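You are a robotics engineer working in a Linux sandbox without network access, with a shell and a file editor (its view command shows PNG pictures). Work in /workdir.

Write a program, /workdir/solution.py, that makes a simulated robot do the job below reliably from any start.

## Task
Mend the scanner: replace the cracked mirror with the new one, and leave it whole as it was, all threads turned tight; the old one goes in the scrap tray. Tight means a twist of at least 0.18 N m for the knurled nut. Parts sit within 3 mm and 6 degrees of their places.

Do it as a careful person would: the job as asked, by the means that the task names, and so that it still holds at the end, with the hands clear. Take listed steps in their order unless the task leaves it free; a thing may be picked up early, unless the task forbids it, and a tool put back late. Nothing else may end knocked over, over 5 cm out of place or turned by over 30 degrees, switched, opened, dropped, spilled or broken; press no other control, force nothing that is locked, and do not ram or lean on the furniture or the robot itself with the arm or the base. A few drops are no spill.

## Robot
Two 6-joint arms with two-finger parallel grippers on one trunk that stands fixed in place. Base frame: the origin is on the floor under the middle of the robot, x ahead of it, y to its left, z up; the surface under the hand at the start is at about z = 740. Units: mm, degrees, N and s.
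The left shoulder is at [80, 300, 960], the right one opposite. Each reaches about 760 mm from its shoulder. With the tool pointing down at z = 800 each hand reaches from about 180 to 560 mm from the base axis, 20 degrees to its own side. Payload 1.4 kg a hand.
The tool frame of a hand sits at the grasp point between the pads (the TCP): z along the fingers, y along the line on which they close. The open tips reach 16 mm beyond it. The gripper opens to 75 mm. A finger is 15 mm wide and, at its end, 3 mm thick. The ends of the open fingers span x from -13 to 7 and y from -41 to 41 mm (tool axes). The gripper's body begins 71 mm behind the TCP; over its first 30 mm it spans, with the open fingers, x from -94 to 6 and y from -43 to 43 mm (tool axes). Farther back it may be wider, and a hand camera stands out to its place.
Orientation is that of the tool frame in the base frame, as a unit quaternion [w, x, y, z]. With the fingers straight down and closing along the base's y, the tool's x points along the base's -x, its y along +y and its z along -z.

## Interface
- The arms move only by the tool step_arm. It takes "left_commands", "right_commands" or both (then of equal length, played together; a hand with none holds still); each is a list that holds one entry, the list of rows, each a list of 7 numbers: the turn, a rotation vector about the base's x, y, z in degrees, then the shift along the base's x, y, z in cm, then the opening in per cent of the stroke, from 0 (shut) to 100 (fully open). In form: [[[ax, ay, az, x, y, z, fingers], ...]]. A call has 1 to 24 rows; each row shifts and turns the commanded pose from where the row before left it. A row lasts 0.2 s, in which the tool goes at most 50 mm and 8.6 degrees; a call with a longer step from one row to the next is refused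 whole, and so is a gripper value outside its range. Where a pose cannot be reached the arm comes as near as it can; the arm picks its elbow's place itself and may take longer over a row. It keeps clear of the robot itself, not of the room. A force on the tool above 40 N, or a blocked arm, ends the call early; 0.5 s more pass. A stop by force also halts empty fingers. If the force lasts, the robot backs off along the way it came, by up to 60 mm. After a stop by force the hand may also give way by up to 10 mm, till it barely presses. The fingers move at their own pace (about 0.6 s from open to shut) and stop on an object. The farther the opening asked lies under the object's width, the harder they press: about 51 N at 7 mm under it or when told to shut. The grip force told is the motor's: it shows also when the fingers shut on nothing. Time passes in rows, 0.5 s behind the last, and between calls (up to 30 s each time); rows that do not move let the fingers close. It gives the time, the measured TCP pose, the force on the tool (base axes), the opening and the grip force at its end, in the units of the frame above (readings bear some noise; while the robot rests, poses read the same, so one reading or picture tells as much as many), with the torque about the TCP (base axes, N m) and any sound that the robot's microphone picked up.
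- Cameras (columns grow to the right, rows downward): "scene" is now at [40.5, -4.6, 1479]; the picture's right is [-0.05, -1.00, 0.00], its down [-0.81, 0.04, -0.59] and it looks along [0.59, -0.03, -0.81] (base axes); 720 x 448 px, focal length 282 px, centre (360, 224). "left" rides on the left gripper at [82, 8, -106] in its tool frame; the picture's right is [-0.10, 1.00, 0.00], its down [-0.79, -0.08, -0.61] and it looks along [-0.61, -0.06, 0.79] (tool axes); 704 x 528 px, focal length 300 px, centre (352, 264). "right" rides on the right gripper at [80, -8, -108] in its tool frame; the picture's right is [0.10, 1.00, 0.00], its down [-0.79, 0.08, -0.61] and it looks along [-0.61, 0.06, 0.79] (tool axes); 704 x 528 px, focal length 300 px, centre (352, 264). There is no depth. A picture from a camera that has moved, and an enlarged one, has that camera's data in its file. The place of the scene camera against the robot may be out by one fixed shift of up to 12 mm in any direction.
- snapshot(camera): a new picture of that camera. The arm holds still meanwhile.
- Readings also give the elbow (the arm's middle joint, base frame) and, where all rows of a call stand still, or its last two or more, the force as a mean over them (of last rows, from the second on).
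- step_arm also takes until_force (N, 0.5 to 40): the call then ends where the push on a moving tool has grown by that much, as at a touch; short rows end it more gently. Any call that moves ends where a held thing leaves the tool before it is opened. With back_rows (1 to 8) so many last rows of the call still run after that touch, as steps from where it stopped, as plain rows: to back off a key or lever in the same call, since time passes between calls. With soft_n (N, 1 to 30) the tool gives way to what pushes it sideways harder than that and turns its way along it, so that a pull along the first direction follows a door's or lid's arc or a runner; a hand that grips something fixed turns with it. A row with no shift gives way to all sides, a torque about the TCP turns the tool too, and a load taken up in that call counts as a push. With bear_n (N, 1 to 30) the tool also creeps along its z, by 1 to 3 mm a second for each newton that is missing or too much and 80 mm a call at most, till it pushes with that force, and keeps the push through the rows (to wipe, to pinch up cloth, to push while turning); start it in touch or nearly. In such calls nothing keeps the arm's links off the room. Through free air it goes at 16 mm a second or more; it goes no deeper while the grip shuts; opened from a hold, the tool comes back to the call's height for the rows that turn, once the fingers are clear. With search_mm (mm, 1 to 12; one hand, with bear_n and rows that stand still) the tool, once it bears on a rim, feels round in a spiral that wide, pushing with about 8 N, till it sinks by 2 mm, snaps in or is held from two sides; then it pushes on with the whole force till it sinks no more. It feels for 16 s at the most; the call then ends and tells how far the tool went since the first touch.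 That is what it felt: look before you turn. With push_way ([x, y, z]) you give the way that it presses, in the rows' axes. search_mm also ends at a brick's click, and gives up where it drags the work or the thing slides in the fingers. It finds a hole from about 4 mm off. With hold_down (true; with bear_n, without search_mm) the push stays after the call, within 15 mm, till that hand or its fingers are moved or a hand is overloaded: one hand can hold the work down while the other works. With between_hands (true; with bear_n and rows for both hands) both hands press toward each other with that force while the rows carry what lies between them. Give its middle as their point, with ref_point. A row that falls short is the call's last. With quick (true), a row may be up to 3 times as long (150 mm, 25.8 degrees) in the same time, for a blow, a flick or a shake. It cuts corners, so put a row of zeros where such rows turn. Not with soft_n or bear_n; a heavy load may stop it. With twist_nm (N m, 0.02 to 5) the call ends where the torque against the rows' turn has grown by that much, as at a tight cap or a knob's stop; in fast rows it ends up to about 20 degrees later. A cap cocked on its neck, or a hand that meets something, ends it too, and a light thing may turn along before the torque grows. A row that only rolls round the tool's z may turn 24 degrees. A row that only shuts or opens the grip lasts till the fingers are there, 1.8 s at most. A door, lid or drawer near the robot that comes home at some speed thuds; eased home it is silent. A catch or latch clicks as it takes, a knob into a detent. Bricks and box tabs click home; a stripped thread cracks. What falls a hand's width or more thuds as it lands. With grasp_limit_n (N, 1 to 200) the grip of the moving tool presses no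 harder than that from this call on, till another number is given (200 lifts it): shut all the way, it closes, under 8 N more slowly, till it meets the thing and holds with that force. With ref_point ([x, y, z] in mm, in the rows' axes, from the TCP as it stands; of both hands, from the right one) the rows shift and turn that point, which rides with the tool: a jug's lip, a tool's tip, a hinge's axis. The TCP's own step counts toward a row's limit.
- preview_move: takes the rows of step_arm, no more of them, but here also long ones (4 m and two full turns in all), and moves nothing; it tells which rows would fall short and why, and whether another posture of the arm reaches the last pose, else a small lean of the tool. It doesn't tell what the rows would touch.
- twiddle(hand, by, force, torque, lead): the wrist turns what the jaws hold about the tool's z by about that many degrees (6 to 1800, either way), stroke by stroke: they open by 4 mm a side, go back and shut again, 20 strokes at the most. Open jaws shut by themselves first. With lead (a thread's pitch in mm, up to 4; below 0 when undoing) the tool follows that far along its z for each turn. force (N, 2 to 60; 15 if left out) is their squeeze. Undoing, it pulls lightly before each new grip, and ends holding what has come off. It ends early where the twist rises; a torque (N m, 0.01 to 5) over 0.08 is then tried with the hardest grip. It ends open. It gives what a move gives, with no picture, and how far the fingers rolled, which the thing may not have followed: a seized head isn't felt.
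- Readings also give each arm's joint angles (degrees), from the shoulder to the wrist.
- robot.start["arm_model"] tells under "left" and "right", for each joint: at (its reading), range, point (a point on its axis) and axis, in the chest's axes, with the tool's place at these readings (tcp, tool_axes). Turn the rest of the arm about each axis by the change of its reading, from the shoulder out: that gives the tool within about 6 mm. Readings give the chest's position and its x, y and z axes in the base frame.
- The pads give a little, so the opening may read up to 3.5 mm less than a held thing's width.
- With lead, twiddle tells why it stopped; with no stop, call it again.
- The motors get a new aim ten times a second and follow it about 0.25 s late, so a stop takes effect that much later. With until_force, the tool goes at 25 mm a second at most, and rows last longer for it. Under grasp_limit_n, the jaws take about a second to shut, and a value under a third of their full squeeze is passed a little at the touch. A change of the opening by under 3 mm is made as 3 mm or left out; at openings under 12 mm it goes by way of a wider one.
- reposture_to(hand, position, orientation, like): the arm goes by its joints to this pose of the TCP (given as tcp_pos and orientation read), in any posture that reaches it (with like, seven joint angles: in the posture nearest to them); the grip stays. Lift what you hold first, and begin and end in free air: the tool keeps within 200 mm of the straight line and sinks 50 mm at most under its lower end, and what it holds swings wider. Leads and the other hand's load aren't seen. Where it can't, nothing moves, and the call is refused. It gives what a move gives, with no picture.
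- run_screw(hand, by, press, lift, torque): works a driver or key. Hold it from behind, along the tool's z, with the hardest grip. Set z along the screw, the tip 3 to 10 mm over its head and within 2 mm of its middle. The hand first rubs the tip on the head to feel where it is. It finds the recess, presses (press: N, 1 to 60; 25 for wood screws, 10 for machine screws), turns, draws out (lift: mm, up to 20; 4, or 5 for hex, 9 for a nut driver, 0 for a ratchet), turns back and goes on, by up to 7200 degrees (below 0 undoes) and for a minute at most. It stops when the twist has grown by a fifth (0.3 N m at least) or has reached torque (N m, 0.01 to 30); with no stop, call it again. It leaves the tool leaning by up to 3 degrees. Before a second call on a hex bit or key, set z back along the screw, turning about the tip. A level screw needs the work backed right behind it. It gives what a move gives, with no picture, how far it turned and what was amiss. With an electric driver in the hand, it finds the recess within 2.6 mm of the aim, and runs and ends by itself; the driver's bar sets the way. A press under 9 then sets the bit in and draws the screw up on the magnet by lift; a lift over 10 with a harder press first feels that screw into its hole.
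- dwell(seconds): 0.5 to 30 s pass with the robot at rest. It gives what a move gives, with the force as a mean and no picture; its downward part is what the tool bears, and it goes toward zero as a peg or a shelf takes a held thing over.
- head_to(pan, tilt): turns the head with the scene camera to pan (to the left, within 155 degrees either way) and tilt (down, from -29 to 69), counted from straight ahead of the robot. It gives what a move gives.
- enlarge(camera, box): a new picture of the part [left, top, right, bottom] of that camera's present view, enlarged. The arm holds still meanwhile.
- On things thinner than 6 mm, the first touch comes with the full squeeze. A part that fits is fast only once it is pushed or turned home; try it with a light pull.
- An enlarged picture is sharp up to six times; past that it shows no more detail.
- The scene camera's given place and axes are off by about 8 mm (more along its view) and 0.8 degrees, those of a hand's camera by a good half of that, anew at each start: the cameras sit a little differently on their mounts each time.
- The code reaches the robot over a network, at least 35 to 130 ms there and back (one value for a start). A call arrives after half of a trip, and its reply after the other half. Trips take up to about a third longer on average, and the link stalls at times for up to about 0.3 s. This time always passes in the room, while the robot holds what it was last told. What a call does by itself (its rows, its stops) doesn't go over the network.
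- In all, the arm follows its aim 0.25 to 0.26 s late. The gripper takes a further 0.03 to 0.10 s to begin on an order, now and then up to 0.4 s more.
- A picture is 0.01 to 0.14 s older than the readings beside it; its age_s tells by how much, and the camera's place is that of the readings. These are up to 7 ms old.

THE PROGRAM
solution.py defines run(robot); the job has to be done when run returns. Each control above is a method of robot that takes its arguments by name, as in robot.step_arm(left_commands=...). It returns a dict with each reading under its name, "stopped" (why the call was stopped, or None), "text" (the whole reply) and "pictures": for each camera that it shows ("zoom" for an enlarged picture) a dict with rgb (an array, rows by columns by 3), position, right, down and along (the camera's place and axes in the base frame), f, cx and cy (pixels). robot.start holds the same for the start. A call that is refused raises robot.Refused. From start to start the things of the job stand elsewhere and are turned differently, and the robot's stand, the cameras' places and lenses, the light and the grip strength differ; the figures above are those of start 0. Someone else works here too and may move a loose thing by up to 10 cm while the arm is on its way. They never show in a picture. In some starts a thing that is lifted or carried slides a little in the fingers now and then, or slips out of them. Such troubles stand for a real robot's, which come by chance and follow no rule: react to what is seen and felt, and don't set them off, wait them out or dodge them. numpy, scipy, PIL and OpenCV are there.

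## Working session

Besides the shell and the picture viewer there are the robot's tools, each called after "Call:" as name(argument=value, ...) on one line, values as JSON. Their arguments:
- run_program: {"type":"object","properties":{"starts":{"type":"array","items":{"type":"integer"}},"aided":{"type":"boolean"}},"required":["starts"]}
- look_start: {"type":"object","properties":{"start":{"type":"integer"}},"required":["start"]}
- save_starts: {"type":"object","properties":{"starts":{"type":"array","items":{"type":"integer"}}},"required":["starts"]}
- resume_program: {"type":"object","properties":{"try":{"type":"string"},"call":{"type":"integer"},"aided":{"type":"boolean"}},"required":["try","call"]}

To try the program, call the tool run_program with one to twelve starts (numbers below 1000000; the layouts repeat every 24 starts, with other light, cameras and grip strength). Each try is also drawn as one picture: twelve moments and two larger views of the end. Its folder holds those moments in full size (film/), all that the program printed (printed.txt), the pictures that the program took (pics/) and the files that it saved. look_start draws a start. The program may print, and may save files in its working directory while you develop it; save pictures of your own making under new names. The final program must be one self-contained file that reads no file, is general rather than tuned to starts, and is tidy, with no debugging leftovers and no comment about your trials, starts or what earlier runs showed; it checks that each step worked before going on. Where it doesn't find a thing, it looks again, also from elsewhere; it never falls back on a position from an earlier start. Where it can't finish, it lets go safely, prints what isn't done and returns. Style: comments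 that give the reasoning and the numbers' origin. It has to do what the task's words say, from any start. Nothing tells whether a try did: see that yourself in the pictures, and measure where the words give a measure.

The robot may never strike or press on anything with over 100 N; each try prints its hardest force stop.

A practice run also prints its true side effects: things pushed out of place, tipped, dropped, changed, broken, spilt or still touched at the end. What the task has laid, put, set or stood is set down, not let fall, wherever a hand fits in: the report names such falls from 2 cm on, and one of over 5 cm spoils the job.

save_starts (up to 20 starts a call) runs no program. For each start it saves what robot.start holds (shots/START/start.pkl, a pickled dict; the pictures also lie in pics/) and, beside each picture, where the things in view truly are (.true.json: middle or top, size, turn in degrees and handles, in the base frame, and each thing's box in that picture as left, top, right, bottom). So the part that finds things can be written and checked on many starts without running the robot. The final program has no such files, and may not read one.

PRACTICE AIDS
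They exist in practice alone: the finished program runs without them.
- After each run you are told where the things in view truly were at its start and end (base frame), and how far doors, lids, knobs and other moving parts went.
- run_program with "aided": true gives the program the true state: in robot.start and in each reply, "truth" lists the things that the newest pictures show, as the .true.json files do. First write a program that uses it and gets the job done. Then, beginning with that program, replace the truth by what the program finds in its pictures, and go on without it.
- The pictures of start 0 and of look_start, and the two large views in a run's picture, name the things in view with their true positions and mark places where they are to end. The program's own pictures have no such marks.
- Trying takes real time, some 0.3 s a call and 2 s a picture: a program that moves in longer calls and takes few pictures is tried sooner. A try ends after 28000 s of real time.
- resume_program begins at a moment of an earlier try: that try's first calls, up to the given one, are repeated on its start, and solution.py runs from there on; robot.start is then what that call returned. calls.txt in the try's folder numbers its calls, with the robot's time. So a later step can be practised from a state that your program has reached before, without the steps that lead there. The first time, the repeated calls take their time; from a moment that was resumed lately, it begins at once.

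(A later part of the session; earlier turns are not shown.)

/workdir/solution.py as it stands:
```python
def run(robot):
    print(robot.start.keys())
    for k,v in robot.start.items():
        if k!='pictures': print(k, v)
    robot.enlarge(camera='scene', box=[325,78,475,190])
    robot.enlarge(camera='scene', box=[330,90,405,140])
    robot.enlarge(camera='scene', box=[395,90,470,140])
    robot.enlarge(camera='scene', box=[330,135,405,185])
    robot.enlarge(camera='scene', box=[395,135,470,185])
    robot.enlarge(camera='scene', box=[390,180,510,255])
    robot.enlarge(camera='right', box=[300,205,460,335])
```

View /tmp/a.png

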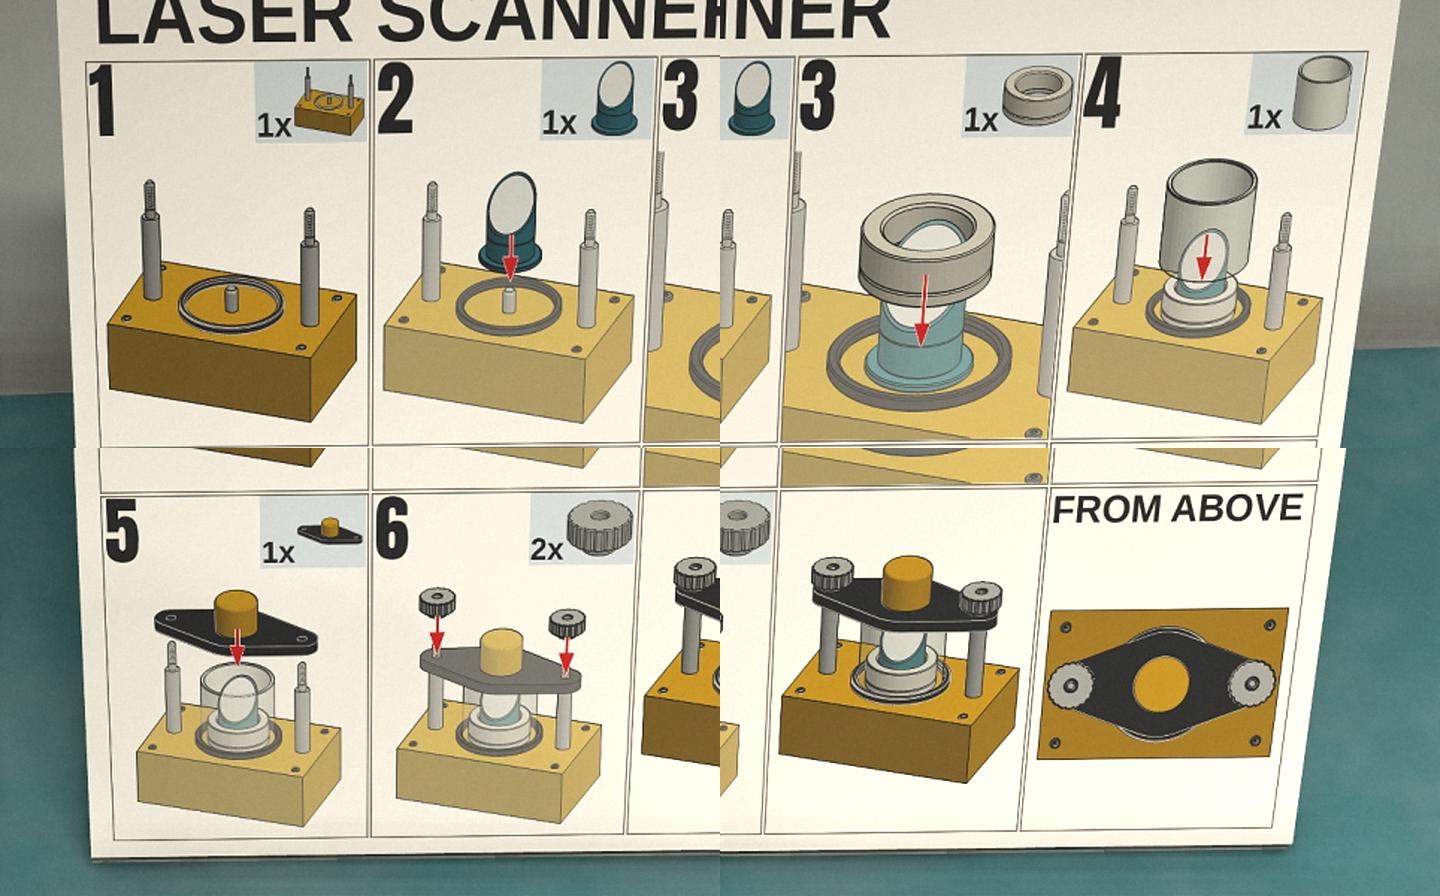

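View /tmp/b.png

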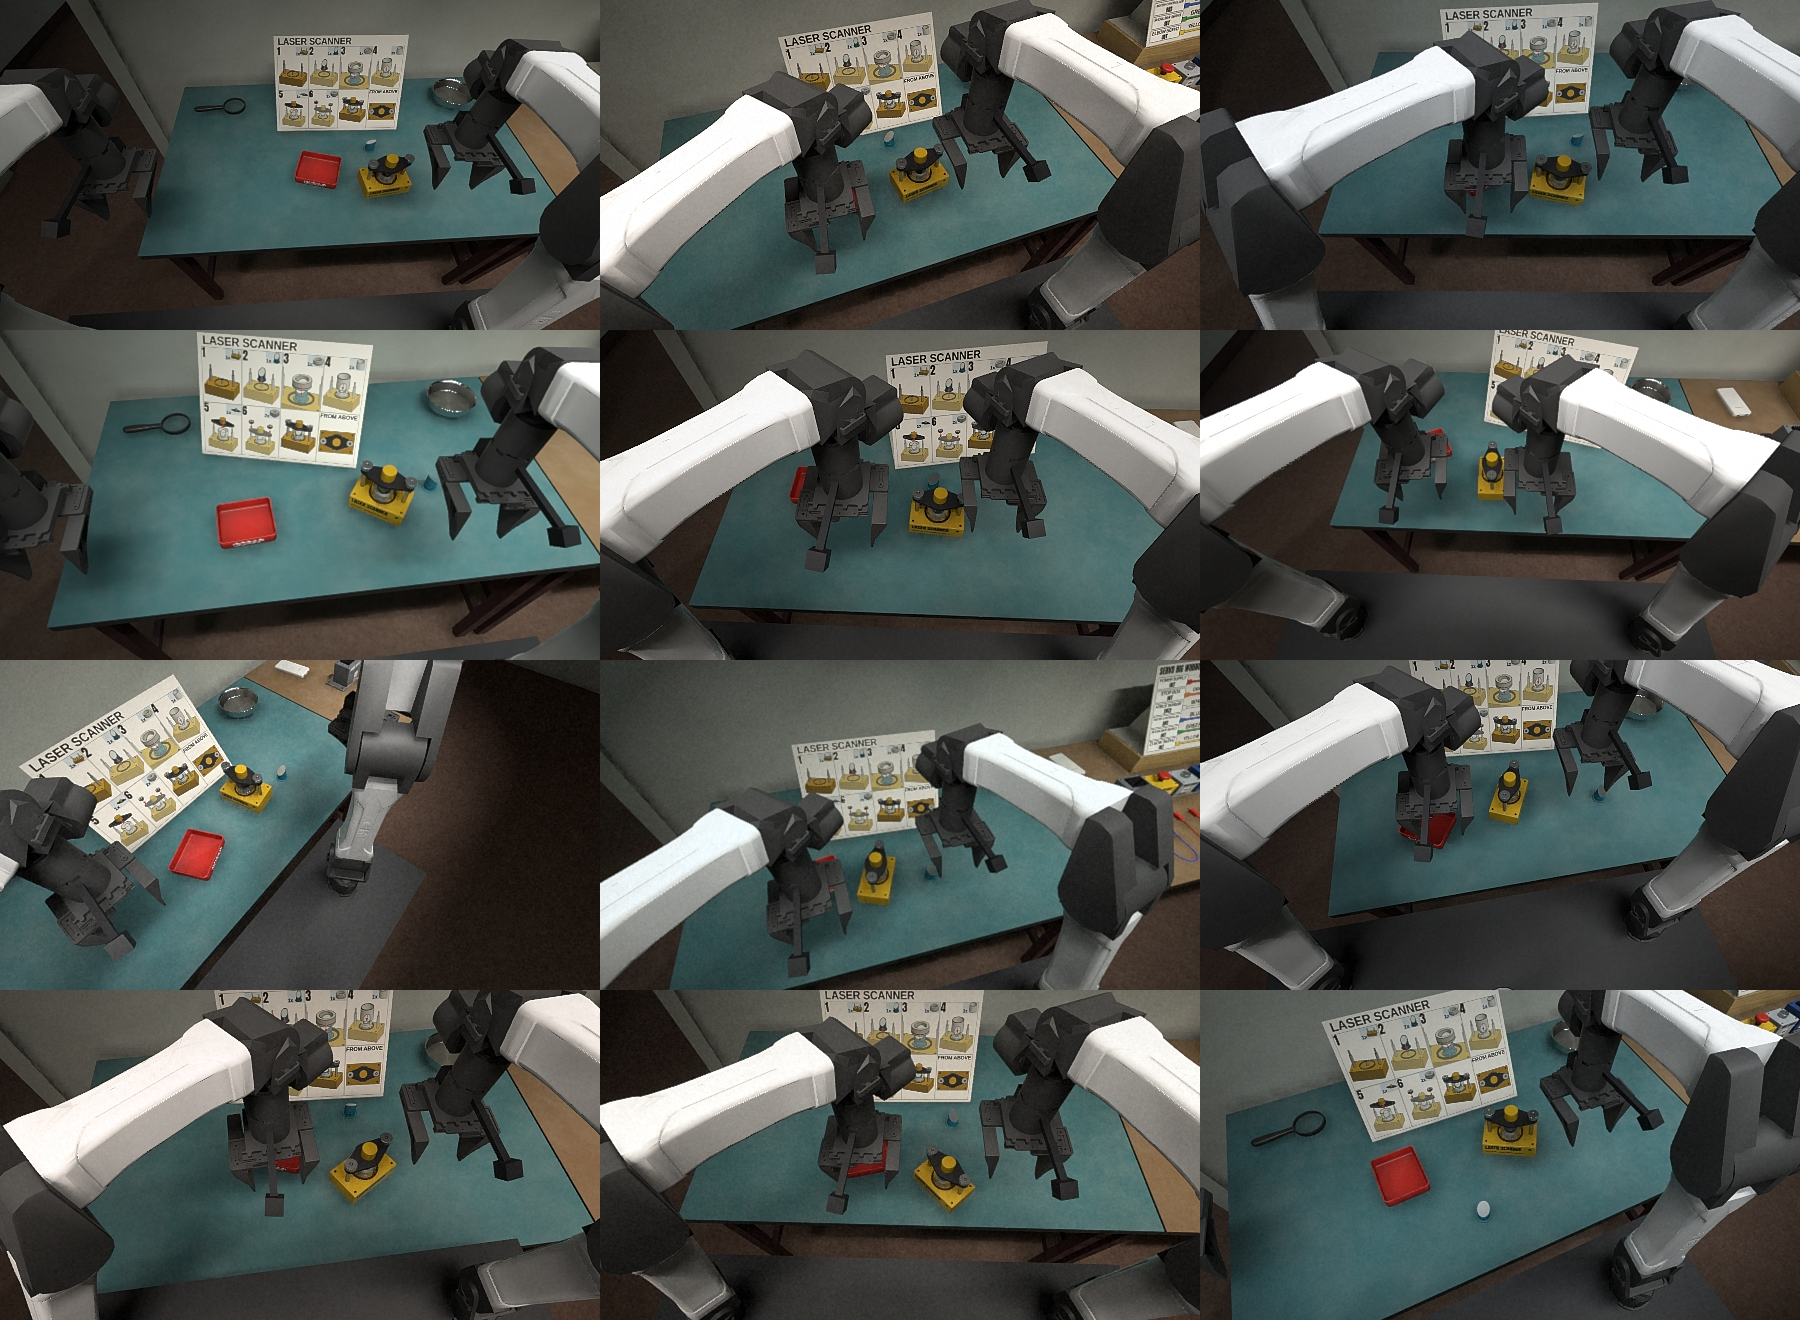

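```bash
mkdir -p /workdir/dev; cd /workdir; cat > dev/base0.py <<'E'
import numpy as np, pickle
from scipy.spatial.transform import Rotation as Rot
np.set_printoptions(precision=2, suppress=True, linewidth=200)
def quat2R(q): return Rot.from_quat([q[1],q[2],q[3],q[0]]).as_matrix()
def rv(R): return np.degrees(Rot.from_matrix(R).as_rotvec())
def Rv(v): return Rot.from_rotvec(np.radians(v)).as_matrix()
DOWN=np.diag([-1.,1,-1])
def orient(yaw,lean=0): return Rv([0,0,yaw])@Rv([0,-lean,0])@DOWN
LOG=[]
class Arm:
    def __init__(s,robot,side):
        s.r=robot; s.side=side; s.take(robot.start); s.cp=s.p.copy(); s.cR=s.R.copy(); s.g=100*s.w/75
    def take(s,o,name='',kw=None):
        s.o=o; s.p=np.array(o[s.side+'_tcp_pos']); s.R=quat2R(o[s.side+'_orientation']); s.q=np.array(o[s.side+'_joint angles']); s.w=o[s.side+'_gripper_width']; s.F=np.array(o[s.side+'_wrist_force']); s.T=np.array(o[s.side+'_ft_torque'])
        LOG.append(dict(name=name,kw=kw,side=s.side,cp=getattr(s,'cp',s.p).copy(),cR=getattr(s,'cR',s.R).copy(),o={k:v for k,v in o.items() if k!='pictures'},pics=list(o.get('pictures',{}).keys())))
        return o
    def rel(s,dp,dr=(0,0,0),g=None,n=None,step=30,still=0,**kw):
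        dp=np.array(dp,float); dr=np.array(dr,float)
        if g is not None: s.g=g
        n=n or max(1,int(np.ceil(max(np.linalg.norm(dp)/step,np.linalg.norm(dr)/7))))
        rows=[list(dr/n)+list(dp/n/10)+[s.g]]*n+[[0]*6+[s.g]]*still
        s.cp=s.cp+dp; s.cR=Rv(dr)@s.cR
        while rows:
            o=s.take(s.r.step_arm(**{s.side+'_commands':[[list(map(float,r)) for r in rows[:24]]]},**kw),'step',kw); rows=rows[24:]
        return o
    def goto(s,p,R,**kw): return s.rel(np.array(p)-s.cp,rv(R@s.cR.T),**kw)
    def show(s,tag=''):
        print(tag,'t',s.o['t'],'p',s.p,'p-cmd',s.p-s.cp,'rot-cmd',rv(s.R@s.cR.T),'q',s.q,'F',s.F,'T',s.T,'w',s.w,s.o['stopped'],list(s.o.get('pictures',{})))
    def snap(s): return s.take(s.r.snapshot(camera=s.side),'snap')
    def zoom(s,box): return s.take(s.r.enlarge(camera=s.side,box=box),'zoom',box)
def dump(): pickle.dump(LOG,open('log.pkl','wb'))
E
cat > dev/e1.py <<'E'
def run(robot):
    a=Arm(robot,'right'); a.show()
    o=a.rel([0,0,0]); a.show('zero'); print(o['text'])
    o=a.rel([0,0,0]); a.show('zero')
    o=a.goto([460,-289,940],orient(0)); a.show('go')
    o=a.rel([0,0,0]); a.show('zero')
    o=a.rel([0,0,0],still=5); a.show('zero5')
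    for ax in range(3):
      for sg in (1,-1):
        for i in range(8):
            d=np.zeros(3); d[ax]=1.5*sg
            a.rel(d); a.show(f'ax{ax} {sg}')
    o=a.snap(); print(o['text'])
    o=a.zoom([240,170,460,335]); print(o['text'])
    print(robot.preview_move(right_commands=[[[0,0,0,10,0,0,100]]])['text'])
    dump()
E
cat dev/base0.py dev/e1.py > solution.py
```

```text
(no output)
```

Call:
run_program(starts=[0], aided=true)

```text
start 0: the program crashed; ended at 45 s after 54 calls; force stops 0; side effects: none; picture: runs/003_start0/film.png
truly, at the start (base frame, mm): scanner body middle [504.0, -289.0, 800.0], turned -83.0 degrees; mirror middle [650.0, -280.0, 764.0], turned 129.0 degrees; light shield middle [504.0, -289.0, 795.0], turned -83.0 degrees; scanner window middle [504.0, -289.0, 812.0], turned -83.0 degrees; laser head middle [504.0, -289.0, 854.0], turned -83.0 degrees; knurled nut middle [498.0, -238.0, 854.0], turned -83.0 degrees; knurled nut middle [510.0, -341.0, 854.0], turned -83.0 degrees; cracked mirror middle [504.0, -289.0, 810.0], turned -83.0 degrees; scan scrap top [562.0, -99.0, 744.0], turned -106.0 degrees; scrap tray middle [562.0, -99.0, 755.0], turned -106.0 degrees
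truly, at the end (base frame, mm): scanner body middle [504.0, -289.0, 800.0], turned -83.0 degrees; mirror middle [650.0, -280.0, 764.0], turned 129.0 degrees; light shield middle [504.0, -289.0, 795.0], turned -83.0 degrees; scanner window middle [504.0, -289.0, 812.0], turned -83.0 degrees; laser head middle [504.0, -289.0, 854.0], turned -83.0 degrees; knurled nut middle [498.0, -238.0, 854.0], turned -83.0 degrees; knurled nut middle [510.0, -341.0, 854.0], turned -83.0 degrees; scan scrap top [562.0, -99.0, 744.0], turned -106.0 degrees; scrap tray middle [562.0, -99.0, 755.0], turned -106.0 degrees; leaflet middle [835.0, -187.0, 873.0], turned -92.0 degrees
02  0.  ] w 75.0 None []
ax2 1 t 38.6 p [ 461.3 -287.6  952.6] p-cmd [1.3 1.4 0.6] rot-cmd [ 0.   -0.34 -0.23] q [ 1.6 41.3  0.  54.6 83.8 90.   1.8] F [-5.8  0.3 -2.2] T [ 0.06 -0.05 -0.02] w 75.0 None []
ax2 -1 t 39.4 p [ 460.5 -288.2  950.6] p-cmd [0.5 0.8 0.1] rot-cmd [ 0.   -0.11 -0.23] q [ 1.5 41.3  0.  55.  83.6 90.   1.7] F [1.8 0.8 0.2] T [ 0.02  0.02 -0.03] w 75.0 None []
ax2 -1 t 40.2 p [ 460.1 -288.2  948.6] p-cmd [ 0.1  0.8 -0.4] rot-cmd [ 0.   -0.   -0.23] q [ 1.5 41.3  0.  55.5 83.2 90.   1.7] F [ 4.5 -0.1  0.7] T [0.   0.02 0.  ] w 75.0 None []
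ax2 -1 t 41.0 p [ 460.2 -288.4  947.2] p-cmd [ 0.2  0.6 -0.3] rot-cmd [ 0.   -0.   -0.34] q [ 1.5 41.2  0.  55.9 82.9 90.   1.7] F [2.9 0.2 1.4] T [ 0.01  0.01 -0.01] w 75.0 None []
ax2 -1 t 41.9 p [ 459.5 -288.3  945.4] p-cmd [-0.5  0.7 -0.6] rot-cmd [ 0.    0.11 -0.34] q [ 1.5 41.   0.  56.8 82.3 90.   1.7] F [ 6.7 -0.2  2.2] T [0.02 0.06 0.02] w 75.0 None []
ax2 -1 t 42.7 p [ 459.7 -288.4  944.9] p-cmd [-0.3  0.6  0.4] rot-cmd [ 0.    0.11 -0.34] q [ 1.5 41.   0.  56.9 82.2 90.   1.7] F [3.9 0.4 1.5] T [ 0.02  0.04 -0.01] w 75.0 None []
ax2 -1 t 43.5 p [ 459.1 -288.5  943.2] p-cmd [-0.9  0.5  0.2] rot-cmd [ 0.    0.11 -0.34] q [ 1.5 40.8  0.  57.6 81.7 90.   1.7] F [ 4.4 -0.5  1.1] T [0.   0.06 0.  ] w 75.0 None []
ax2 -1 t 44.3 p [ 459.3 -288.6  941.8] p-cmd [-0.7  0.4  0.3] rot-cmd [ 0.    0.11 -0.34] q [ 1.4 40.8  0.  57.8 81.4 90.   1.7] F [ 3.1 -0.3  1.5] T [ 0.01  0.   -0.05] w 75.0 None []
ax2 -1 t 45.1 p [ 460.1 -288.7  940.8] p-cmd [0.1 0.3 0.8] rot-cmd [ 0.   -0.   -0.34] q [ 1.4 40.9  0.  58.  81.1 90.   1.7] F [ 1.9 -0.6  1.6] T [0.01 0.05 0.01] w 75.0 None []
Traceback (most recent call last):
  File "solution.py", line 44, in run
    o=a.snap(); print(o['text'])
  File "solution.py", line 29, in snap
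    def snap(s): return s.take(s.r.snapshot(camera=s.side),'snap')
                        ~~~~~~^^^^^^^^^^^^^^^^^^^^^^^^^^^^^^^^^^^^
  File "solution.py", line 14, in take
    s.o=o; s.p=np.array(o[s.side+'_tcp_pos']); s.R=quat2R(o[s.side+'_orientation']); s.q=np.array(o[s.side+'_joint angles']); s.w=o[s.side+'_gripper_width']; s.F=np.array(o[s.side+'_wrist_force']); s.T=np.array(o[s.side+'_ft_torque'])
                        ~^^^^^^^^^^^^^^^^^^^
KeyError: 'right_tcp_pos'
```

```bash
cd /workdir; d=$(ls -d runs/* | tail -1); cut -c1-220 $d/printed.txt; ls $d $d/pics
```

```text
 t 0.0 p [ 335.1 -342.   995.6] p-cmd [0. 0. 0.] rot-cmd [0. 0. 0.] q [-7.5 10.8  0.  89.2 79.9 89.8 -7.8] F [-0.8  0.  -0.2] T [ 0.   -0.04 -0.04] w 75.0 None ['scene', 'right', 'left']
zero t 0.8 p [ 335.1 -341.9  995.6] p-cmd [0.  0.1 0. ] rot-cmd [0. 0. 0.] q [-7.5 10.8  0.  89.2 79.9 89.8 -7.8] F [-0.5  0.  -0.5] T [-0.01 -0.02 -0.01] w 75.0 None []
t: 0.8
left_tcp_pos: [307.7, 299.7, 995.6]
left_orientation: [0.0, 0.001, 1.0, -0.002]
left_wrist_force: [-0.8, 0.9, -0.4]
left_mean force: [0.22, 0.23, 0.28]
left_ft_torque: [-0.02, 0.01, -0.01]
left_gripper_width: 75.0
left_grasp_force: 0.1
left_joint angles: [0.0, 4.3, 0.0, 96.6, 79.1, 89.8, -0.1]
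left_elbow: [100.0, 300.0, 1223.0]
right_tcp_pos: [335.1, -341.9, 995.6]
right_orientation: [0.002, -0.003, 1.0, 0.002]
right_wrist_force: [-0.5, 0.0, -0.5]
right_mean force: [-0.5, 0.08, -0.17]
right_ft_torque: [-0.01, -0.02, -0.01]
right_gripper_width: 75.0
right_grasp_force: 0.1
right_joint angles: [-7.5, 10.8, 0.0, 89.2, 79.9, 89.8, -7.8]
right_elbow: [129.0, -308.9, 1219.1]
right joints allow a turn about the tool's z of: [130.0, -110.0]
chest position: [0.1, 0.0, 960.2]
chest axes: [[1.0, 0.0, 0.0], [0.0, 1.0, 0.0], [0.0, 0.0, 1.0]]
head pan, tilt: [-3.0, 53.8]
zero t 1.6 p [ 335.1 -341.9  995.6] p-cmd [0.  0.1 0. ] rot-cmd [0. 0. 0.] q [-7.5 10.8  0.  89.2 79.9 89.8 -7.8] F [-1.   1.3 -0.1] T [0.   0.02 0.04] w 75.0 None []
go t 3.3 p [ 457.8 -287.6  940.5] p-cmd [-2.2  1.4  0.5] rot-cmd [ 0.11 -0.34 -0.  ] q [ 1.6 39.9  0.  59.7 80.1 89.9  1.6] F [-8.5 -0.3 -2.3] T [ 0.03 -0.06  0.05] w 75.0 None []
zero t 4.1 p [ 458.3 -287.7  940.5] p-cmd [-1.7  1.3  0.5] rot-cmd [ 0.11 -0.46 -0.  ] q [ 1.6 39.9  0.  59.7 80.  89.9  1.6] F [-4.6 -0.5 -1.8] T [ 0.03 -0.04  0.03] w 75.0 None []
zero5 t 5.9 p [ 458.3 -287.7  940.5] p-cmd [-1.7  1.3  0.5] rot-cmd [ 0.11 -0.46 -0.  ] q [ 1.6 39.9  0.  59.7 80.  89.9  1.6] F [-4.4 -1.1 -0.6] T [ 0.03 -0.04  0.01] w 75.0 None []
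ax0 1 t 6.7 p [ 460.8 -287.7  939.6] p-cmd [-0.7  1.3 -0.4] rot-cmd [ 0.11 -0.34 -0.  ] q [ 1.6 40.7  0.  58.5 80.5 89.9  1.6] F [-8.9 -0.7 -2.7] T [ 0.04 -0.01  0.02] w 75.0 None []
ax0 1 t 7.5 p [ 462.2 -287.3  941.2] p-cmd [-0.8  1.7  1.2] rot-cmd [ 0.11 -0.34 -0.  ] q [ 1.6 41.2  0.  57.4 81.2 89.9  1.6] F [-5.6 -0.7 -1.6] T [ 0.03 -0.03  0.05] w 75.0 None []
ax0 1 t 8.4 p [ 464.  -287.8  941.3] p-cmd [-0.5  1.2  1.3] rot-cmd [ 0.11 -0.34 -0.  ] q [ 1.6 41.8  0.  56.2 81.7 89.9  1.6] F [-6.1 -0.3 -1.7] T [ 0.   -0.03  0.01] w 75.0 None []
ax0 1 t 9.2 p [ 465.6 -287.1  939.8] p-cmd [-0.4  1.9 -0.2] rot-cmd [ 0.11 -0.34 -0.  ] q [ 1.6 42.3  0.  55.8 81.6 89.9  1.6] F [-6.5 -0.4 -1.2] T [ 0.   -0.02  0.02] w 75.0 None []
ax0 1 t 10.0 p [ 467.2 -288.1  940. ] p-cmd [-0.3  0.9  0. ] rot-cmd [ 0.11 -0.34 -0.11] q [ 1.5 42.8  0.  54.9 82.1 89.9  1.6] F [-9.6  0.1 -2.9] T [-0.01 -0.05  0.  ] w 75.0 None []
ax0 1 t 10.8 p [ 469.1 -287.9  940.9] p-cmd [0.1 1.1 0.9] rot-cmd [ 0.11 -0.34 -0.11] q [ 1.5 43.5  0.  53.5 82.7 89.9  1.6] F [-9.1  0.2 -3.2] T [ 0.03 -0.04 -0.01] w 75.0 None []
ax0 1 t 11.6 p [ 470.6 -288.1  940.2] p-cmd [0.1 0.9 0.2] rot-cmd [ 0.11 -0.34 -0.11] q [ 1.5 44.   0.  52.8 82.9 89.9  1.6] F [-6.5 -0.5 -0.9] T [ 0.01 -0.02 -0.01] w 75.0 None []
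ax0 1 t 12.4 p [ 472.5 -287.9  940.3] p-cmd [0.5 1.1 0.3] rot-cmd [ 0.11 -0.34 -0.11] q [ 1.5 44.6  0.  51.7 83.4 89.9  1.6] F [-9.1  0.2 -2.7] T [ 0.02 -0.02 -0.02] w 75.0 None []
ax0 -1 t 13.3 p [ 470.4 -288.6  938.6] p-cmd [-0.1  0.4 -1.4] rot-cmd [ 0.    0.11 -0.23] q [ 1.4 44.3  0.  52.7 83.1 89.9  1.6] F [5.4 1.2 1.3] T [ 0.05  0.02 -0.01] w 75.0 None []
ax0 -1 t 14.1 p [ 468.2 -289.1  939.9] p-cmd [-0.8 -0.1 -0.1] rot-cmd [ 0.    0.11 -0.23] q [ 1.4 43.6  0.  53.5 82.9 90.   1.6] F [10.  -0.4  3. ] T [ 0.01  0.02 -0.04] w 75.0 None []
ax0 -1 t 14.9 p [ 466.6 -288.3  940.1] p-cmd [-0.9  0.7  0.1] rot-cmd [ 0.    0.11 -0.11] q [ 1.5 43.1  0.  54.3 82.7 89.9  1.6] F [ 5.6 -0.4  1.5] T [-0.01 -0.03 -0.02] w 75.0 None []
ax0 -1 t 15.7 p [ 465.7 -288.4  939.6] p-cmd [-0.3  0.6 -0.4] rot-cmd [ 0.    0.23 -0.11] q [ 1.4 42.9  0.  54.9 82.4 90.   1.6] F [4.9 0.8 1.1] T [0.01 0.04 0.01] w 75.0 None []
ax0 -1 t 16.5 p [ 464.  -288.3  939.9] p-cmd [-0.5  0.7 -0.1] rot-cmd [ 0.    0.23 -0.23] q [ 1.4 42.3  0.  55.8 82.1 90.   1.6] F [ 5.  -0.1  1.5] T [0.04 0.   0.01] w 75.0 None []
ax0 -1 t 17.4 p [ 462.1 -287.8  939.2] p-cmd [-0.9  1.2 -0.8] rot-cmd [ 0.    0.11 -0.11] q [ 1.5 41.7  0.  56.9 81.5 89.9  1.6] F [5.3 0.3 1.2] T [ 0.05  0.03 -0.01] w 75.0 None []
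ax0 -1 t 18.2 p [ 460.8 -287.8  940.5] p-cmd [-0.7  1.2  0.5] rot-cmd [ 0.    0.11 -0.11] q [ 1.5 41.2  0.  57.6 81.3 89.9  1.6] F [ 5.8 -0.8  0.6] T [0.04 0.05 0.01] w 75.0 None []
ax0 -1 t 19.0 p [ 458.7 -287.5  939.5] p-cmd [-1.3  1.5 -0.5] rot-cmd [ 0.    0.23 -0.11] q [ 1.6 40.7  0.  58.6 80.9 89.9  1.6] F [4.7 1.5 0.9] T [ 0.05  0.05 -0.02] w 75.0 None []
ax1 1 t 19.8 p [ 458.6 -286.3  939.3] p-cmd [-1.4  1.2 -0.7] rot-cmd [ 0.    0.23 -0.  ] q [ 1.7 40.7  0.  58.6 80.8 89.9  1.8] F [ 2.2 -0.5  0. ] T [ 0.03 -0.01  0.03] w 75.0 None []
ax1 1 t 20.6 p [ 458.5 -284.9  938.5] p-cmd [-1.5  1.1 -1.5] rot-cmd [ 0.11  0.23 -0.  ] q [ 1.9 40.6  0.  59.  80.6 89.9  1.9] F [-6.5 -1.3 -1.9] T [0.03 0.01 0.07] w 75.0 None []
ax1 1 t 21.4 p [ 459.3 -283.8  939.5] p-cmd [-0.7  0.7 -0.5] rot-cmd [ 0.11 -0.11 -0.  ] q [ 2.1 40.6  0.  58.7 80.6 89.9  2. ] F [-2.4 -0.6 -0.3] T [0.03 0.01 0.03] w 75.0 None []
ax1 1 t 22.2 p [ 459.6 -282.7  939.6] p-cmd [-0.4  0.3 -0.4] rot-cmd [ 0.11 -0.11 -0.  ] q [ 2.2 40.6  0.  58.7 80.6 89.9  2.2] F [-1.  -0.7 -1.3] T [0. 0. 0.] w 75.0 None []
ax1 1 t 23.1 p [ 459.4 -281.6  939.4] p-cmd [-0.6 -0.1 -0.6] rot-cmd [ 0.11 -0.11 -0.  ] q [ 2.4 40.6  0.  58.7 80.6 89.9  2.3] F [-1.  -1.1 -0.4] T [0.07 0.03 0.02] w 75.0 None []
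ax1 1 t 23.9 p [ 459.3 -279.2  939.7] p-cmd [-0.7  0.8 -0.3] rot-cmd [ 0.11 -0.11 -0.  ] q [ 2.6 40.6  0.  58.6 80.6 89.9  2.6] F [-3.  -0.3 -0.7] T [0.   0.01 0.01] w 75.0 None []
ax1 1 t 24.7 p [ 459.2 -277.9  939.7] p-cmd [-0.8  0.6 -0.3] rot-cmd [ 0.11 -0.11 -0.  ] q [ 2.8 40.6  0.  58.6 80.6 89.9  2.8] F [-3.5 -0.6 -1.4] T [0.05 0.02 0.01] w 75.0 None []
ax1 1 t 25.5 p [ 460.3 -275.6  939.7] p-cmd [ 0.3  1.4 -0.3] rot-cmd [ 0.11 -0.23 -0.  ] q [ 3.1 40.8  0.  58.3 80.7 89.9  3.1] F [ 5.3 -0.4  1.2] T [0.02 0.03 0.05] w 75.0 None []
ax1 -1 t 26.3 p [ 459.6 -277.   940. ] p-cmd [-0.4  1.5  0. ] rot-cmd [ 0.11 -0.11 -0.11] q [ 2.9 40.7  0.  58.4 80.8 89.9  3.1] F [ 7.1 -0.4  0.9] T [ 0.06 -0.01 -0.03] w 75.0 None []
ax1 -1 t 27.2 p [ 460.  -277.3  940. ] p-cmd [0.  2.7 0. ] rot-cmd [ 0.11 -0.23 -0.23] q [ 2.9 40.8  0.  58.2 80.8 89.9  3.1] F [-4.1 -0.5 -1.8] T [0.04 0.03 0.03] w 75.0 None []
ax1 -1 t 28.0 p [ 460.1 -278.7  940.4] p-cmd [0.1 2.8 0.4] rot-cmd [ 0.11 -0.23 -0.23] q [ 2.7 40.8  0.  58.2 80.8 89.9  2.9] F [0.6 0.2 0.1] T [ 0.03 -0.04  0.  ] w 75.0 None []
ax1 -1 t 28.8 p [ 460.2 -280.6  940.3] p-cmd [0.2 2.4 0.3] rot-cmd [ 0.11 -0.23 -0.34] q [ 2.4 40.8  0.  58.2 80.8 89.9  2.7] F [-0.1  0.9 -0.1] T [ 0.03 -0.01 -0.01] w 75.0 None []
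ax1 -1 t 29.6 p [ 458.8 -282.6  939.4] p-cmd [-1.2  1.9 -0.6] rot-cmd [ 0.11  0.11 -0.34] q [ 2.2 40.7  0.  58.6 80.7 89.9  2.5] F [3.9 0.7 0.5] T [ 0.04  0.   -0.01] w 75.0 None []
ax1 -1 t 30.4 p [ 459.4 -284.9  939.6] p-cmd [-0.6  1.1 -0.4] rot-cmd [ 0.11 -0.   -0.34] q [ 2.  40.7  0.  58.6 80.7 89.9  2.2] F [2.4 0.1 1.4] T [ 0.    0.01 -0.04] w 75.0 None []
ax1 -1 t 31.2 p [ 459.9 -286.1  939.9] p-cmd [-0.1  1.4 -0.1] rot-cmd [ 0.   -0.11 -0.23] q [ 1.7 40.7  0.  58.4 80.7 90.   2. ] F [-2.7  1.2 -1.1] T [ 0.07 -0.01 -0.01] w 75.0 None []
ax1 -1 t 32.1 p [ 461.  -287.2  940.2] p-cmd [1.  1.8 0.2] rot-cmd [ 0.   -0.23 -0.34] q [ 1.6 40.9  0.  58.1 80.8 90.   1.8] F [ 1.4 -0.1  0.2] T [0.01 0.02 0.  ] w 75.0 None []
ax2 1 t 32.9 p [ 461.1 -288.3  942.4] p-cmd [1.1 0.7 0.9] rot-cmd [ 0.   -0.34 -0.34] q [ 1.5 40.9  0.  57.5 81.3 90.   1.7] F [-4.5 -0.2 -1.9] T [ 0.02  0.01 -0.02] w 75.0 None []
ax2 1 t 33.7 p [ 460.3 -288.2  942.8] p-cmd [ 0.3  0.8 -0.2] rot-cmd [ 0.   -0.11 -0.23] q [ 1.5 40.8  0.  57.6 81.5 90.   1.7] F [ 2.3 -0.4 -1.4] T [ 0.01 -0.04  0.02] w 75.0 None []
ax2 1 t 34.5 p [ 460.6 -288.2  944.5] p-cmd [0.6 0.8 0. ] rot-cmd [ 0.   -0.23 -0.23] q [ 1.5 40.9  0.  57.  81.8 90.   1.7] F [-8.7  0.5 -2. ] T [ 0.02 -0.07 -0.02] w 75.0 None []
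ax2 1 t 35.3 p [ 460.4 -287.4  945.6] p-cmd [ 0.4  1.6 -0.4] rot-cmd [ 0.   -0.23 -0.23] q [ 1.6 40.9  0.  56.8 82.1 90.   1.8] F [-1.9 -0.2 -1.1] T [ 0.02 -0.03  0.  ] w 75.0 None []
ax2 1 t 36.1 p [ 461.5 -287.8  948. ] p-cmd [1.5 1.2 0.5] rot-cmd [ 0.   -0.34 -0.23] q [ 1.5 41.2  0.  55.8 82.7 90.   1.7] F [5.2 1.1 1.4] T [0.05 0.01 0.02] w 75.0 None []
ax2 1 t 36.9 p [ 461.4 -288.4  949.2] p-cmd [1.4 0.6 0.2] rot-cmd [ 0.   -0.34 -0.23] q [ 1.5 41.2  0.  55.4 83.1 90.   1.7] F [-4.   0.5 -2. ] T [ 0.   -0.05  0.01] w 75.0 None []
ax2 1 t 37.8 p [ 460.5 -288.2  949.6] p-cmd [ 0.5  0.8 -0.9] rot-cmd [ 0.   -0.23 -0.23] q [ 1.5 41.2  0.  55.4 83.2 90.   1.7] F [-2.6  0.2 -1.1] T [ 0.06 -0.02  0.  ] w 75.0 None []
ax2 1 t 38.6 p [ 461.3 -287.6  952.6] p-cmd [1.3 1.4 0.6] rot-cmd [ 0.   -0.34 -0.23] q [ 1.6 41.3  0.  54.6 83.8 90.   1.8] F [-5.8  0.3 -2.2] T [ 0.06 -0.05 -0.02] w 75.0 None []
ax2 -1 t 39.4 p [ 460.5 -288.2  950.6] p-cmd [0.5 0.8 0.1] rot-cmd [ 0.   -0.11 -0.23] q [ 1.5 41.3  0.  55.  83.6 90.   1.7] F [1.8 0.8 0.2] T [ 0.02  0.02 -0.03] w 75.0 None []
ax2 -1 t 40.2 p [ 460.1 -288.2  948.6] p-cmd [ 0.1  0.8 -0.4] rot-cmd [ 0.   -0.   -0.23] q [ 1.5 41.3  0.  55.5 83.2 90.   1.7] F [ 4.5 -0.1  0.7] T [0.   0.02 0.  ] w 75.0 None []
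ax2 -1 t 41.0 p [ 460.2 -288.4  947.2] p-cmd [ 0.2  0.6 -0.3] rot-cmd [ 0.   -0.   -0.34] q [ 1.5 41.2  0.  55.9 82.9 90.   1.7] F [2.9 0.2 1.4] T [ 0.01  0.01 -0.01] w 75.0 None []
ax2 -1 t 41.9 p [ 459.5 -288.3  945.4] p-cmd [-0.5  0.7 -0.6] rot-cmd [ 0.    0.11 -0.34] q [ 1.5 41.   0.  56.8 82.3 90.   1.7] F [ 6.7 -0.2  2.2] T [0.02 0.06 0.02] w 75.0 None []
ax2 -1 t 42.7 p [ 459.7 -288.4  944.9] p-cmd [-0.3  0.6  0.4] rot-cmd [ 0.    0.11 -0.34] q [ 1.5 41.   0.  56.9 82.2 90.   1.7] F [3.9 0.4 1.5] T [ 0.02  0.04 -0.01] w 75.0 None []
ax2 -1 t 43.5 p [ 459.1 -288.5  943.2] p-cmd [-0.9  0.5  0.2] rot-cmd [ 0.    0.11 -0.34] q [ 1.5 40.8  0.  57.6 81.7 90.   1.7] F [ 4.4 -0.5  1.1] T [0.   0.06 0.  ] w 75.0 None []
ax2 -1 t 44.3 p [ 459.3 -288.6  941.8] p-cmd [-0.7  0.4  0.3] rot-cmd [ 0.    0.11 -0.34] q [ 1.4 40.8  0.  57.8 81.4 90.   1.7] F [ 3.1 -0.3  1.5] T [ 0.01  0.   -0.05] w 75.0 None []
ax2 -1 t 45.1 p [ 460.1 -288.7  940.8] p-cmd [0.1 0.3 0.8] rot-cmd [ 0.   -0.   -0.34] q [ 1.4 40.9  0.  58.  81.1 90.   1.7] F [ 1.9 -0.6  1.6] T [0.01 0.05 0.01] w 75.0 None []
Traceback (most recent call last):
  File "solution.py", line 44, in run
    o=a.snap(); print(o['text'])
  File "solution.py", line 29, in snap
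    def snap(s): return s.take(s.r.snapshot(camera=s.side),'snap')
                        ~~~~~~^^^^^^^^^^^^^^^^^^^^^^^^^^^^^^^^^^^^
  File "solution.py", line 14, in take
    s.o=o; s.p=np.array(o[s.side+'_tcp_pos']); s.R=quat2R(o[s.side+'_orientation']); s.q=np.array(o[s.side+'_joint angles']); s.w=o[s.side+'_gripper_width']; s.F=np.array(o[s.side+'_wrist_force']); s.T=np.array(o[s.side+
                        ~^^^^^^^^^^^^^^^^^^^
KeyError: 'right_tcp_pos'
runs/003_start0:
calls.txt
film
film.png
pics
printed.txt
solution.py

runs/003_start0/pics:
000_left.json
000_left.png
000_right.json
000_right.png
000_scene.json
000_scene.png
061_right.json
061_right.png
```

```bash
cd /workdir; python3 - <<'E'
s=open('dev/base0.py').read()
s=s.replace("""        s.o=o; s.p=""","""        if s.side+'_tcp_pos' in o: s.o=o; s.p=""")
s=s.replace("pics=list(o.get('pictures',{}).keys())))","p=s.p.copy(),R=s.R.copy(),q=s.q.copy(),w=s.w,pics=o.get('pictures',{})))")
open('dev/base0.py','w').write(s)
E
cat > dev/e2.py <<'E'
def run(robot):
    a=Arm(robot,'right')
    c=np.array([t for t in robot.start['truth'] if t['name']=='scanner body'][0]['centre'])
    first=True
    for (d,z,yaw,lean) in [((-30,0),960,0,0),((-30,0),905,0,0),((0,0),905,0,0),((-20,-20),905,45,0),((0,-30),905,90,0),((0,-60),940,90,0),((-20,20),905,-45,0),((0,30),905,-90,0),((-60,0),905,0,20),((-85,0),850,0,20),((-85,0),850,0,0),((-100,0),800,0,0),((-60,0),940,0,-20)]:
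        if z>a.cp[2]+1: a.goto([a.cp[0],a.cp[1],z],a.cR)
        a.goto([c[0]+d[0],c[1]+d[1],max(z,a.cp[2])],orient(yaw,lean))
        a.goto([c[0]+d[0],c[1]+d[1],z],orient(yaw,lean),still=2); a.show()
        o=a.snap()
        if first: print(o['text'], o.keys())
        o=a.zoom([176,100,528,364])
        if first: print(o['text'])
        first=False
    a.goto([400,-289,1000],orient(0))
    for g in (100,60,30,0):
        a.rel([0,0,0],g=g,still=5); a.show(); a.zoom([176,150,528,414])
    print(robot.preview_move(right_commands=[[[0,0,0,20,0,0,100]]]))
    dump()
E
cat dev/base0.py dev/e2.py > solution.py
```

```text
(no output)
```

Call:
run_program(starts=[0], aided=true)

```text
start 0: the program ran to its end; ended at 55 s after 64 calls; force stops 0; side effects: none; picture: runs/004_start0/film.png
truly, at the start (base frame, mm): scanner body middle [504.0, -289.0, 800.0], turned -83.0 degrees; mirror middle [650.0, -280.0, 764.0], turned 129.0 degrees; light shield middle [504.0, -289.0, 795.0], turned -83.0 degrees; scanner window middle [504.0, -289.0, 812.0], turned -83.0 degrees; laser head middle [504.0, -289.0, 854.0], turned -83.0 degrees; knurled nut middle [498.0, -238.0, 854.0], turned -83.0 degrees; knurled nut middle [510.0, -341.0, 854.0], turned -83.0 degrees; cracked mirror middle [504.0, -289.0, 810.0], turned -83.0 degrees; scan scrap top [562.0, -99.0, 744.0], turned -106.0 degrees; scrap tray middle [562.0, -99.0, 755.0], turned -106.0 degrees
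truly, at the end (base frame, mm): scanner body middle [504.0, -289.0, 800.0], turned -83.0 degrees; mirror middle [650.0, -280.0, 764.0], turned 129.0 degrees; light shield middle [504.0, -289.0, 795.0], turned -83.0 degrees; scanner window middle [504.0, -289.0, 812.0], turned -83.0 degrees; laser head middle [504.0, -289.0, 854.0], turned -83.0 degrees; knurled nut middle [498.0, -238.0, 854.0], turned -83.0 degrees; knurled nut middle [510.0, -341.0, 854.0], turned -83.0 degrees; cracked mirror middle [504.0, -289.0, 810.0], turned -83.0 degrees; scan scrap top [562.0, -99.0, 744.0], turned -106.0 degrees; scrap tray middle [562.0, -99.0, 755.0], turned -106.0 degrees
-0.01] w 75.0 None []
 t 50.5 p [ 341.1 -304.9  994.1] p-cmd [-58.9 -15.9  -5.9] rot-cmd [-0.11 -4.7   0.11] q [-0.9  7.3  0.  92.9 75.1 90.1 -0.9] F [-0.5 -0.5 -1.2] T [ 0.03  0.02 -0.01] w 45.0 None []
 t 52.6 p [ 341.1 -305.   994.1] p-cmd [-58.9 -16.   -5.9] rot-cmd [-0.11 -4.7   0.11] q [-0.9  7.3  0.  92.9 75.1 90.1 -0.9] F [ 0.2 -0.5  0. ] T [-0.04  0.02 -0.02] w 22.9 None []
 t 55.2 p [ 341.1 -305.1  994.5] p-cmd [-58.9 -16.1  -5.5] rot-cmd [-0.11 -4.7  -0.  ] q [-0.9  7.3  0.  92.8 75.2 90.1 -0.9] F [0.6 0.5 0.5] T [-0.02  0.02  0.  ] w 0.0 None []
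{'stopped': None, 'text': 'right hand would fall short: row 1 (row 1: joint 4 at its end (1 is at the shoulder); short by 75.0 mm and 0.0 degrees; no clear posture reaches the last pose from here; it does with the tool turned by [0.0, -15.0, 0.0] degrees about the base axes)', 'right hand would fall short': 'row 1 (row 1: joint 4 at its end (1 is at the shoulder); short by 75.0 mm and 0.0 degrees; no clear posture reaches the last pose from here; it does with the tool turned by [0.0, -15.0, 0.0] degrees about the base axes)', 'truth': [{'name': 'scanner body', 'centre': [504.0, -289.0, 800.0], 'size': [135.0, 85.0, 120.0], 'yaw': -83.0, 'tilt': 0, 'foot_top_z': [740.0, 860.0]}, {'name': 'mirror', 'centre': [650.0, -280.0, 764.0], 'size': [39.0, 39.0, 48.0], 'yaw': 129.0, 'tilt': 0, 'foot_top_z': [740.0, 788.0]}, {'name': 'light shield', 'centre': [504.0, -289.0, 795.0], 'size': [47.0, 47.0, 18.0], 'yaw': -83.0, 'tilt': 0, 'foot_top_z': [786.0, 804.0]}, {'name': 'scanner window', 'centre': [504.0, -289.0, 812.0], 'size': [56.0, 56.0, 52.0], 'yaw': -83.0, 'tilt': 0, 'foot_top_z': [786.0, 838.0]}, {'name': 'laser head', 'centre': [504.0, -289.0, 854.0], 'size': [127.0, 60.0, 32.0], 'yaw': -83.0, 'tilt': 0, 'foot_top_z': [838.0, 870.0]}, {'name': 'knurled nut', 'centre': [498.0, -238.0, 854.0], 'size': [27.0, 27.0, 15.0], 'yaw': -83.0, 'tilt': 0, 'foot_top_z': [846.0, 861.0]}, {'name': 'knurled nut', 'centre': [510.0, -341.0, 854.0], 'size': [27.0, 27.0, 15.0], 'yaw': -83.0, 'tilt': 0, 'foot_top_z': [846.0, 861.0]}, {'name': 'cracked mirror', 'centre': [504.0, -289.0, 810.0], 'size': [39.0, 39.0, 48.0], 'yaw': -83.0, 'tilt': 0, 'foot_top_z': [786.0, 834.0]}, {'name': 'scan scrap', 'top': [562.0, -99.0, 744.0], 'size': [124.0, 104.0], 'yaw': -106.0}, {'name': 'scrap tray', 'centre':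 [562.0, -99.0, 755.0], 'size': [130.0, 110.0, 30.0], 'yaw': -106.0, 'tilt': 0, 'foot_top_z': [740.0, 770.0]}], 'pictures': {}}
```

```bash
cd /workdir; d=$(ls -d runs/* | tail -1); ls $d $d/pics | tr '\n' ' '
```

```text
runs/004_start0: calls.txt film film.png log.pkl pics printed.txt solution.py  runs/004_start0/pics: 000_left.json 000_left.png 000_right.json 000_right.png 000_scene.json 000_scene.png 003_right.json 003_right.png 004_zoom.json 004_zoom.png 008_right.json 008_right.png 009_zoom.json 009_zoom.png 012_right.json 012_right.png 013_zoom.json 013_zoom.png 017_right.json 017_right.png 018_zoom.json 018_zoom.png 021_right.json 021_right.png 022_zoom.json 022_zoom.png 027_right.json 027_right.png 028_zoom.json 028_zoom.png 032_right.json 032_right.png 033_zoom.json 033_zoom.png 036_right.json 036_right.png 038_zoom.json 038_zoom.png 041_right.json 041_right.png 042_zoom.json 042_zoom.png 046_right.json 046_right.png 047_zoom.json 047_zoom.png 050_right.json 050_right.png 052_zoom.json 052_zoom.png 055_right.json 055_right.png 056_zoom.json 056_zoom.png 061_right.json 061_right.png 062_zoom.json 062_zoom.png 065_zoom.json 065_zoom.png 068_zoom.json 068_zoom.png 070_zoom.json 070_zoom.png 072_zoom.json 072_zoom.png 
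```

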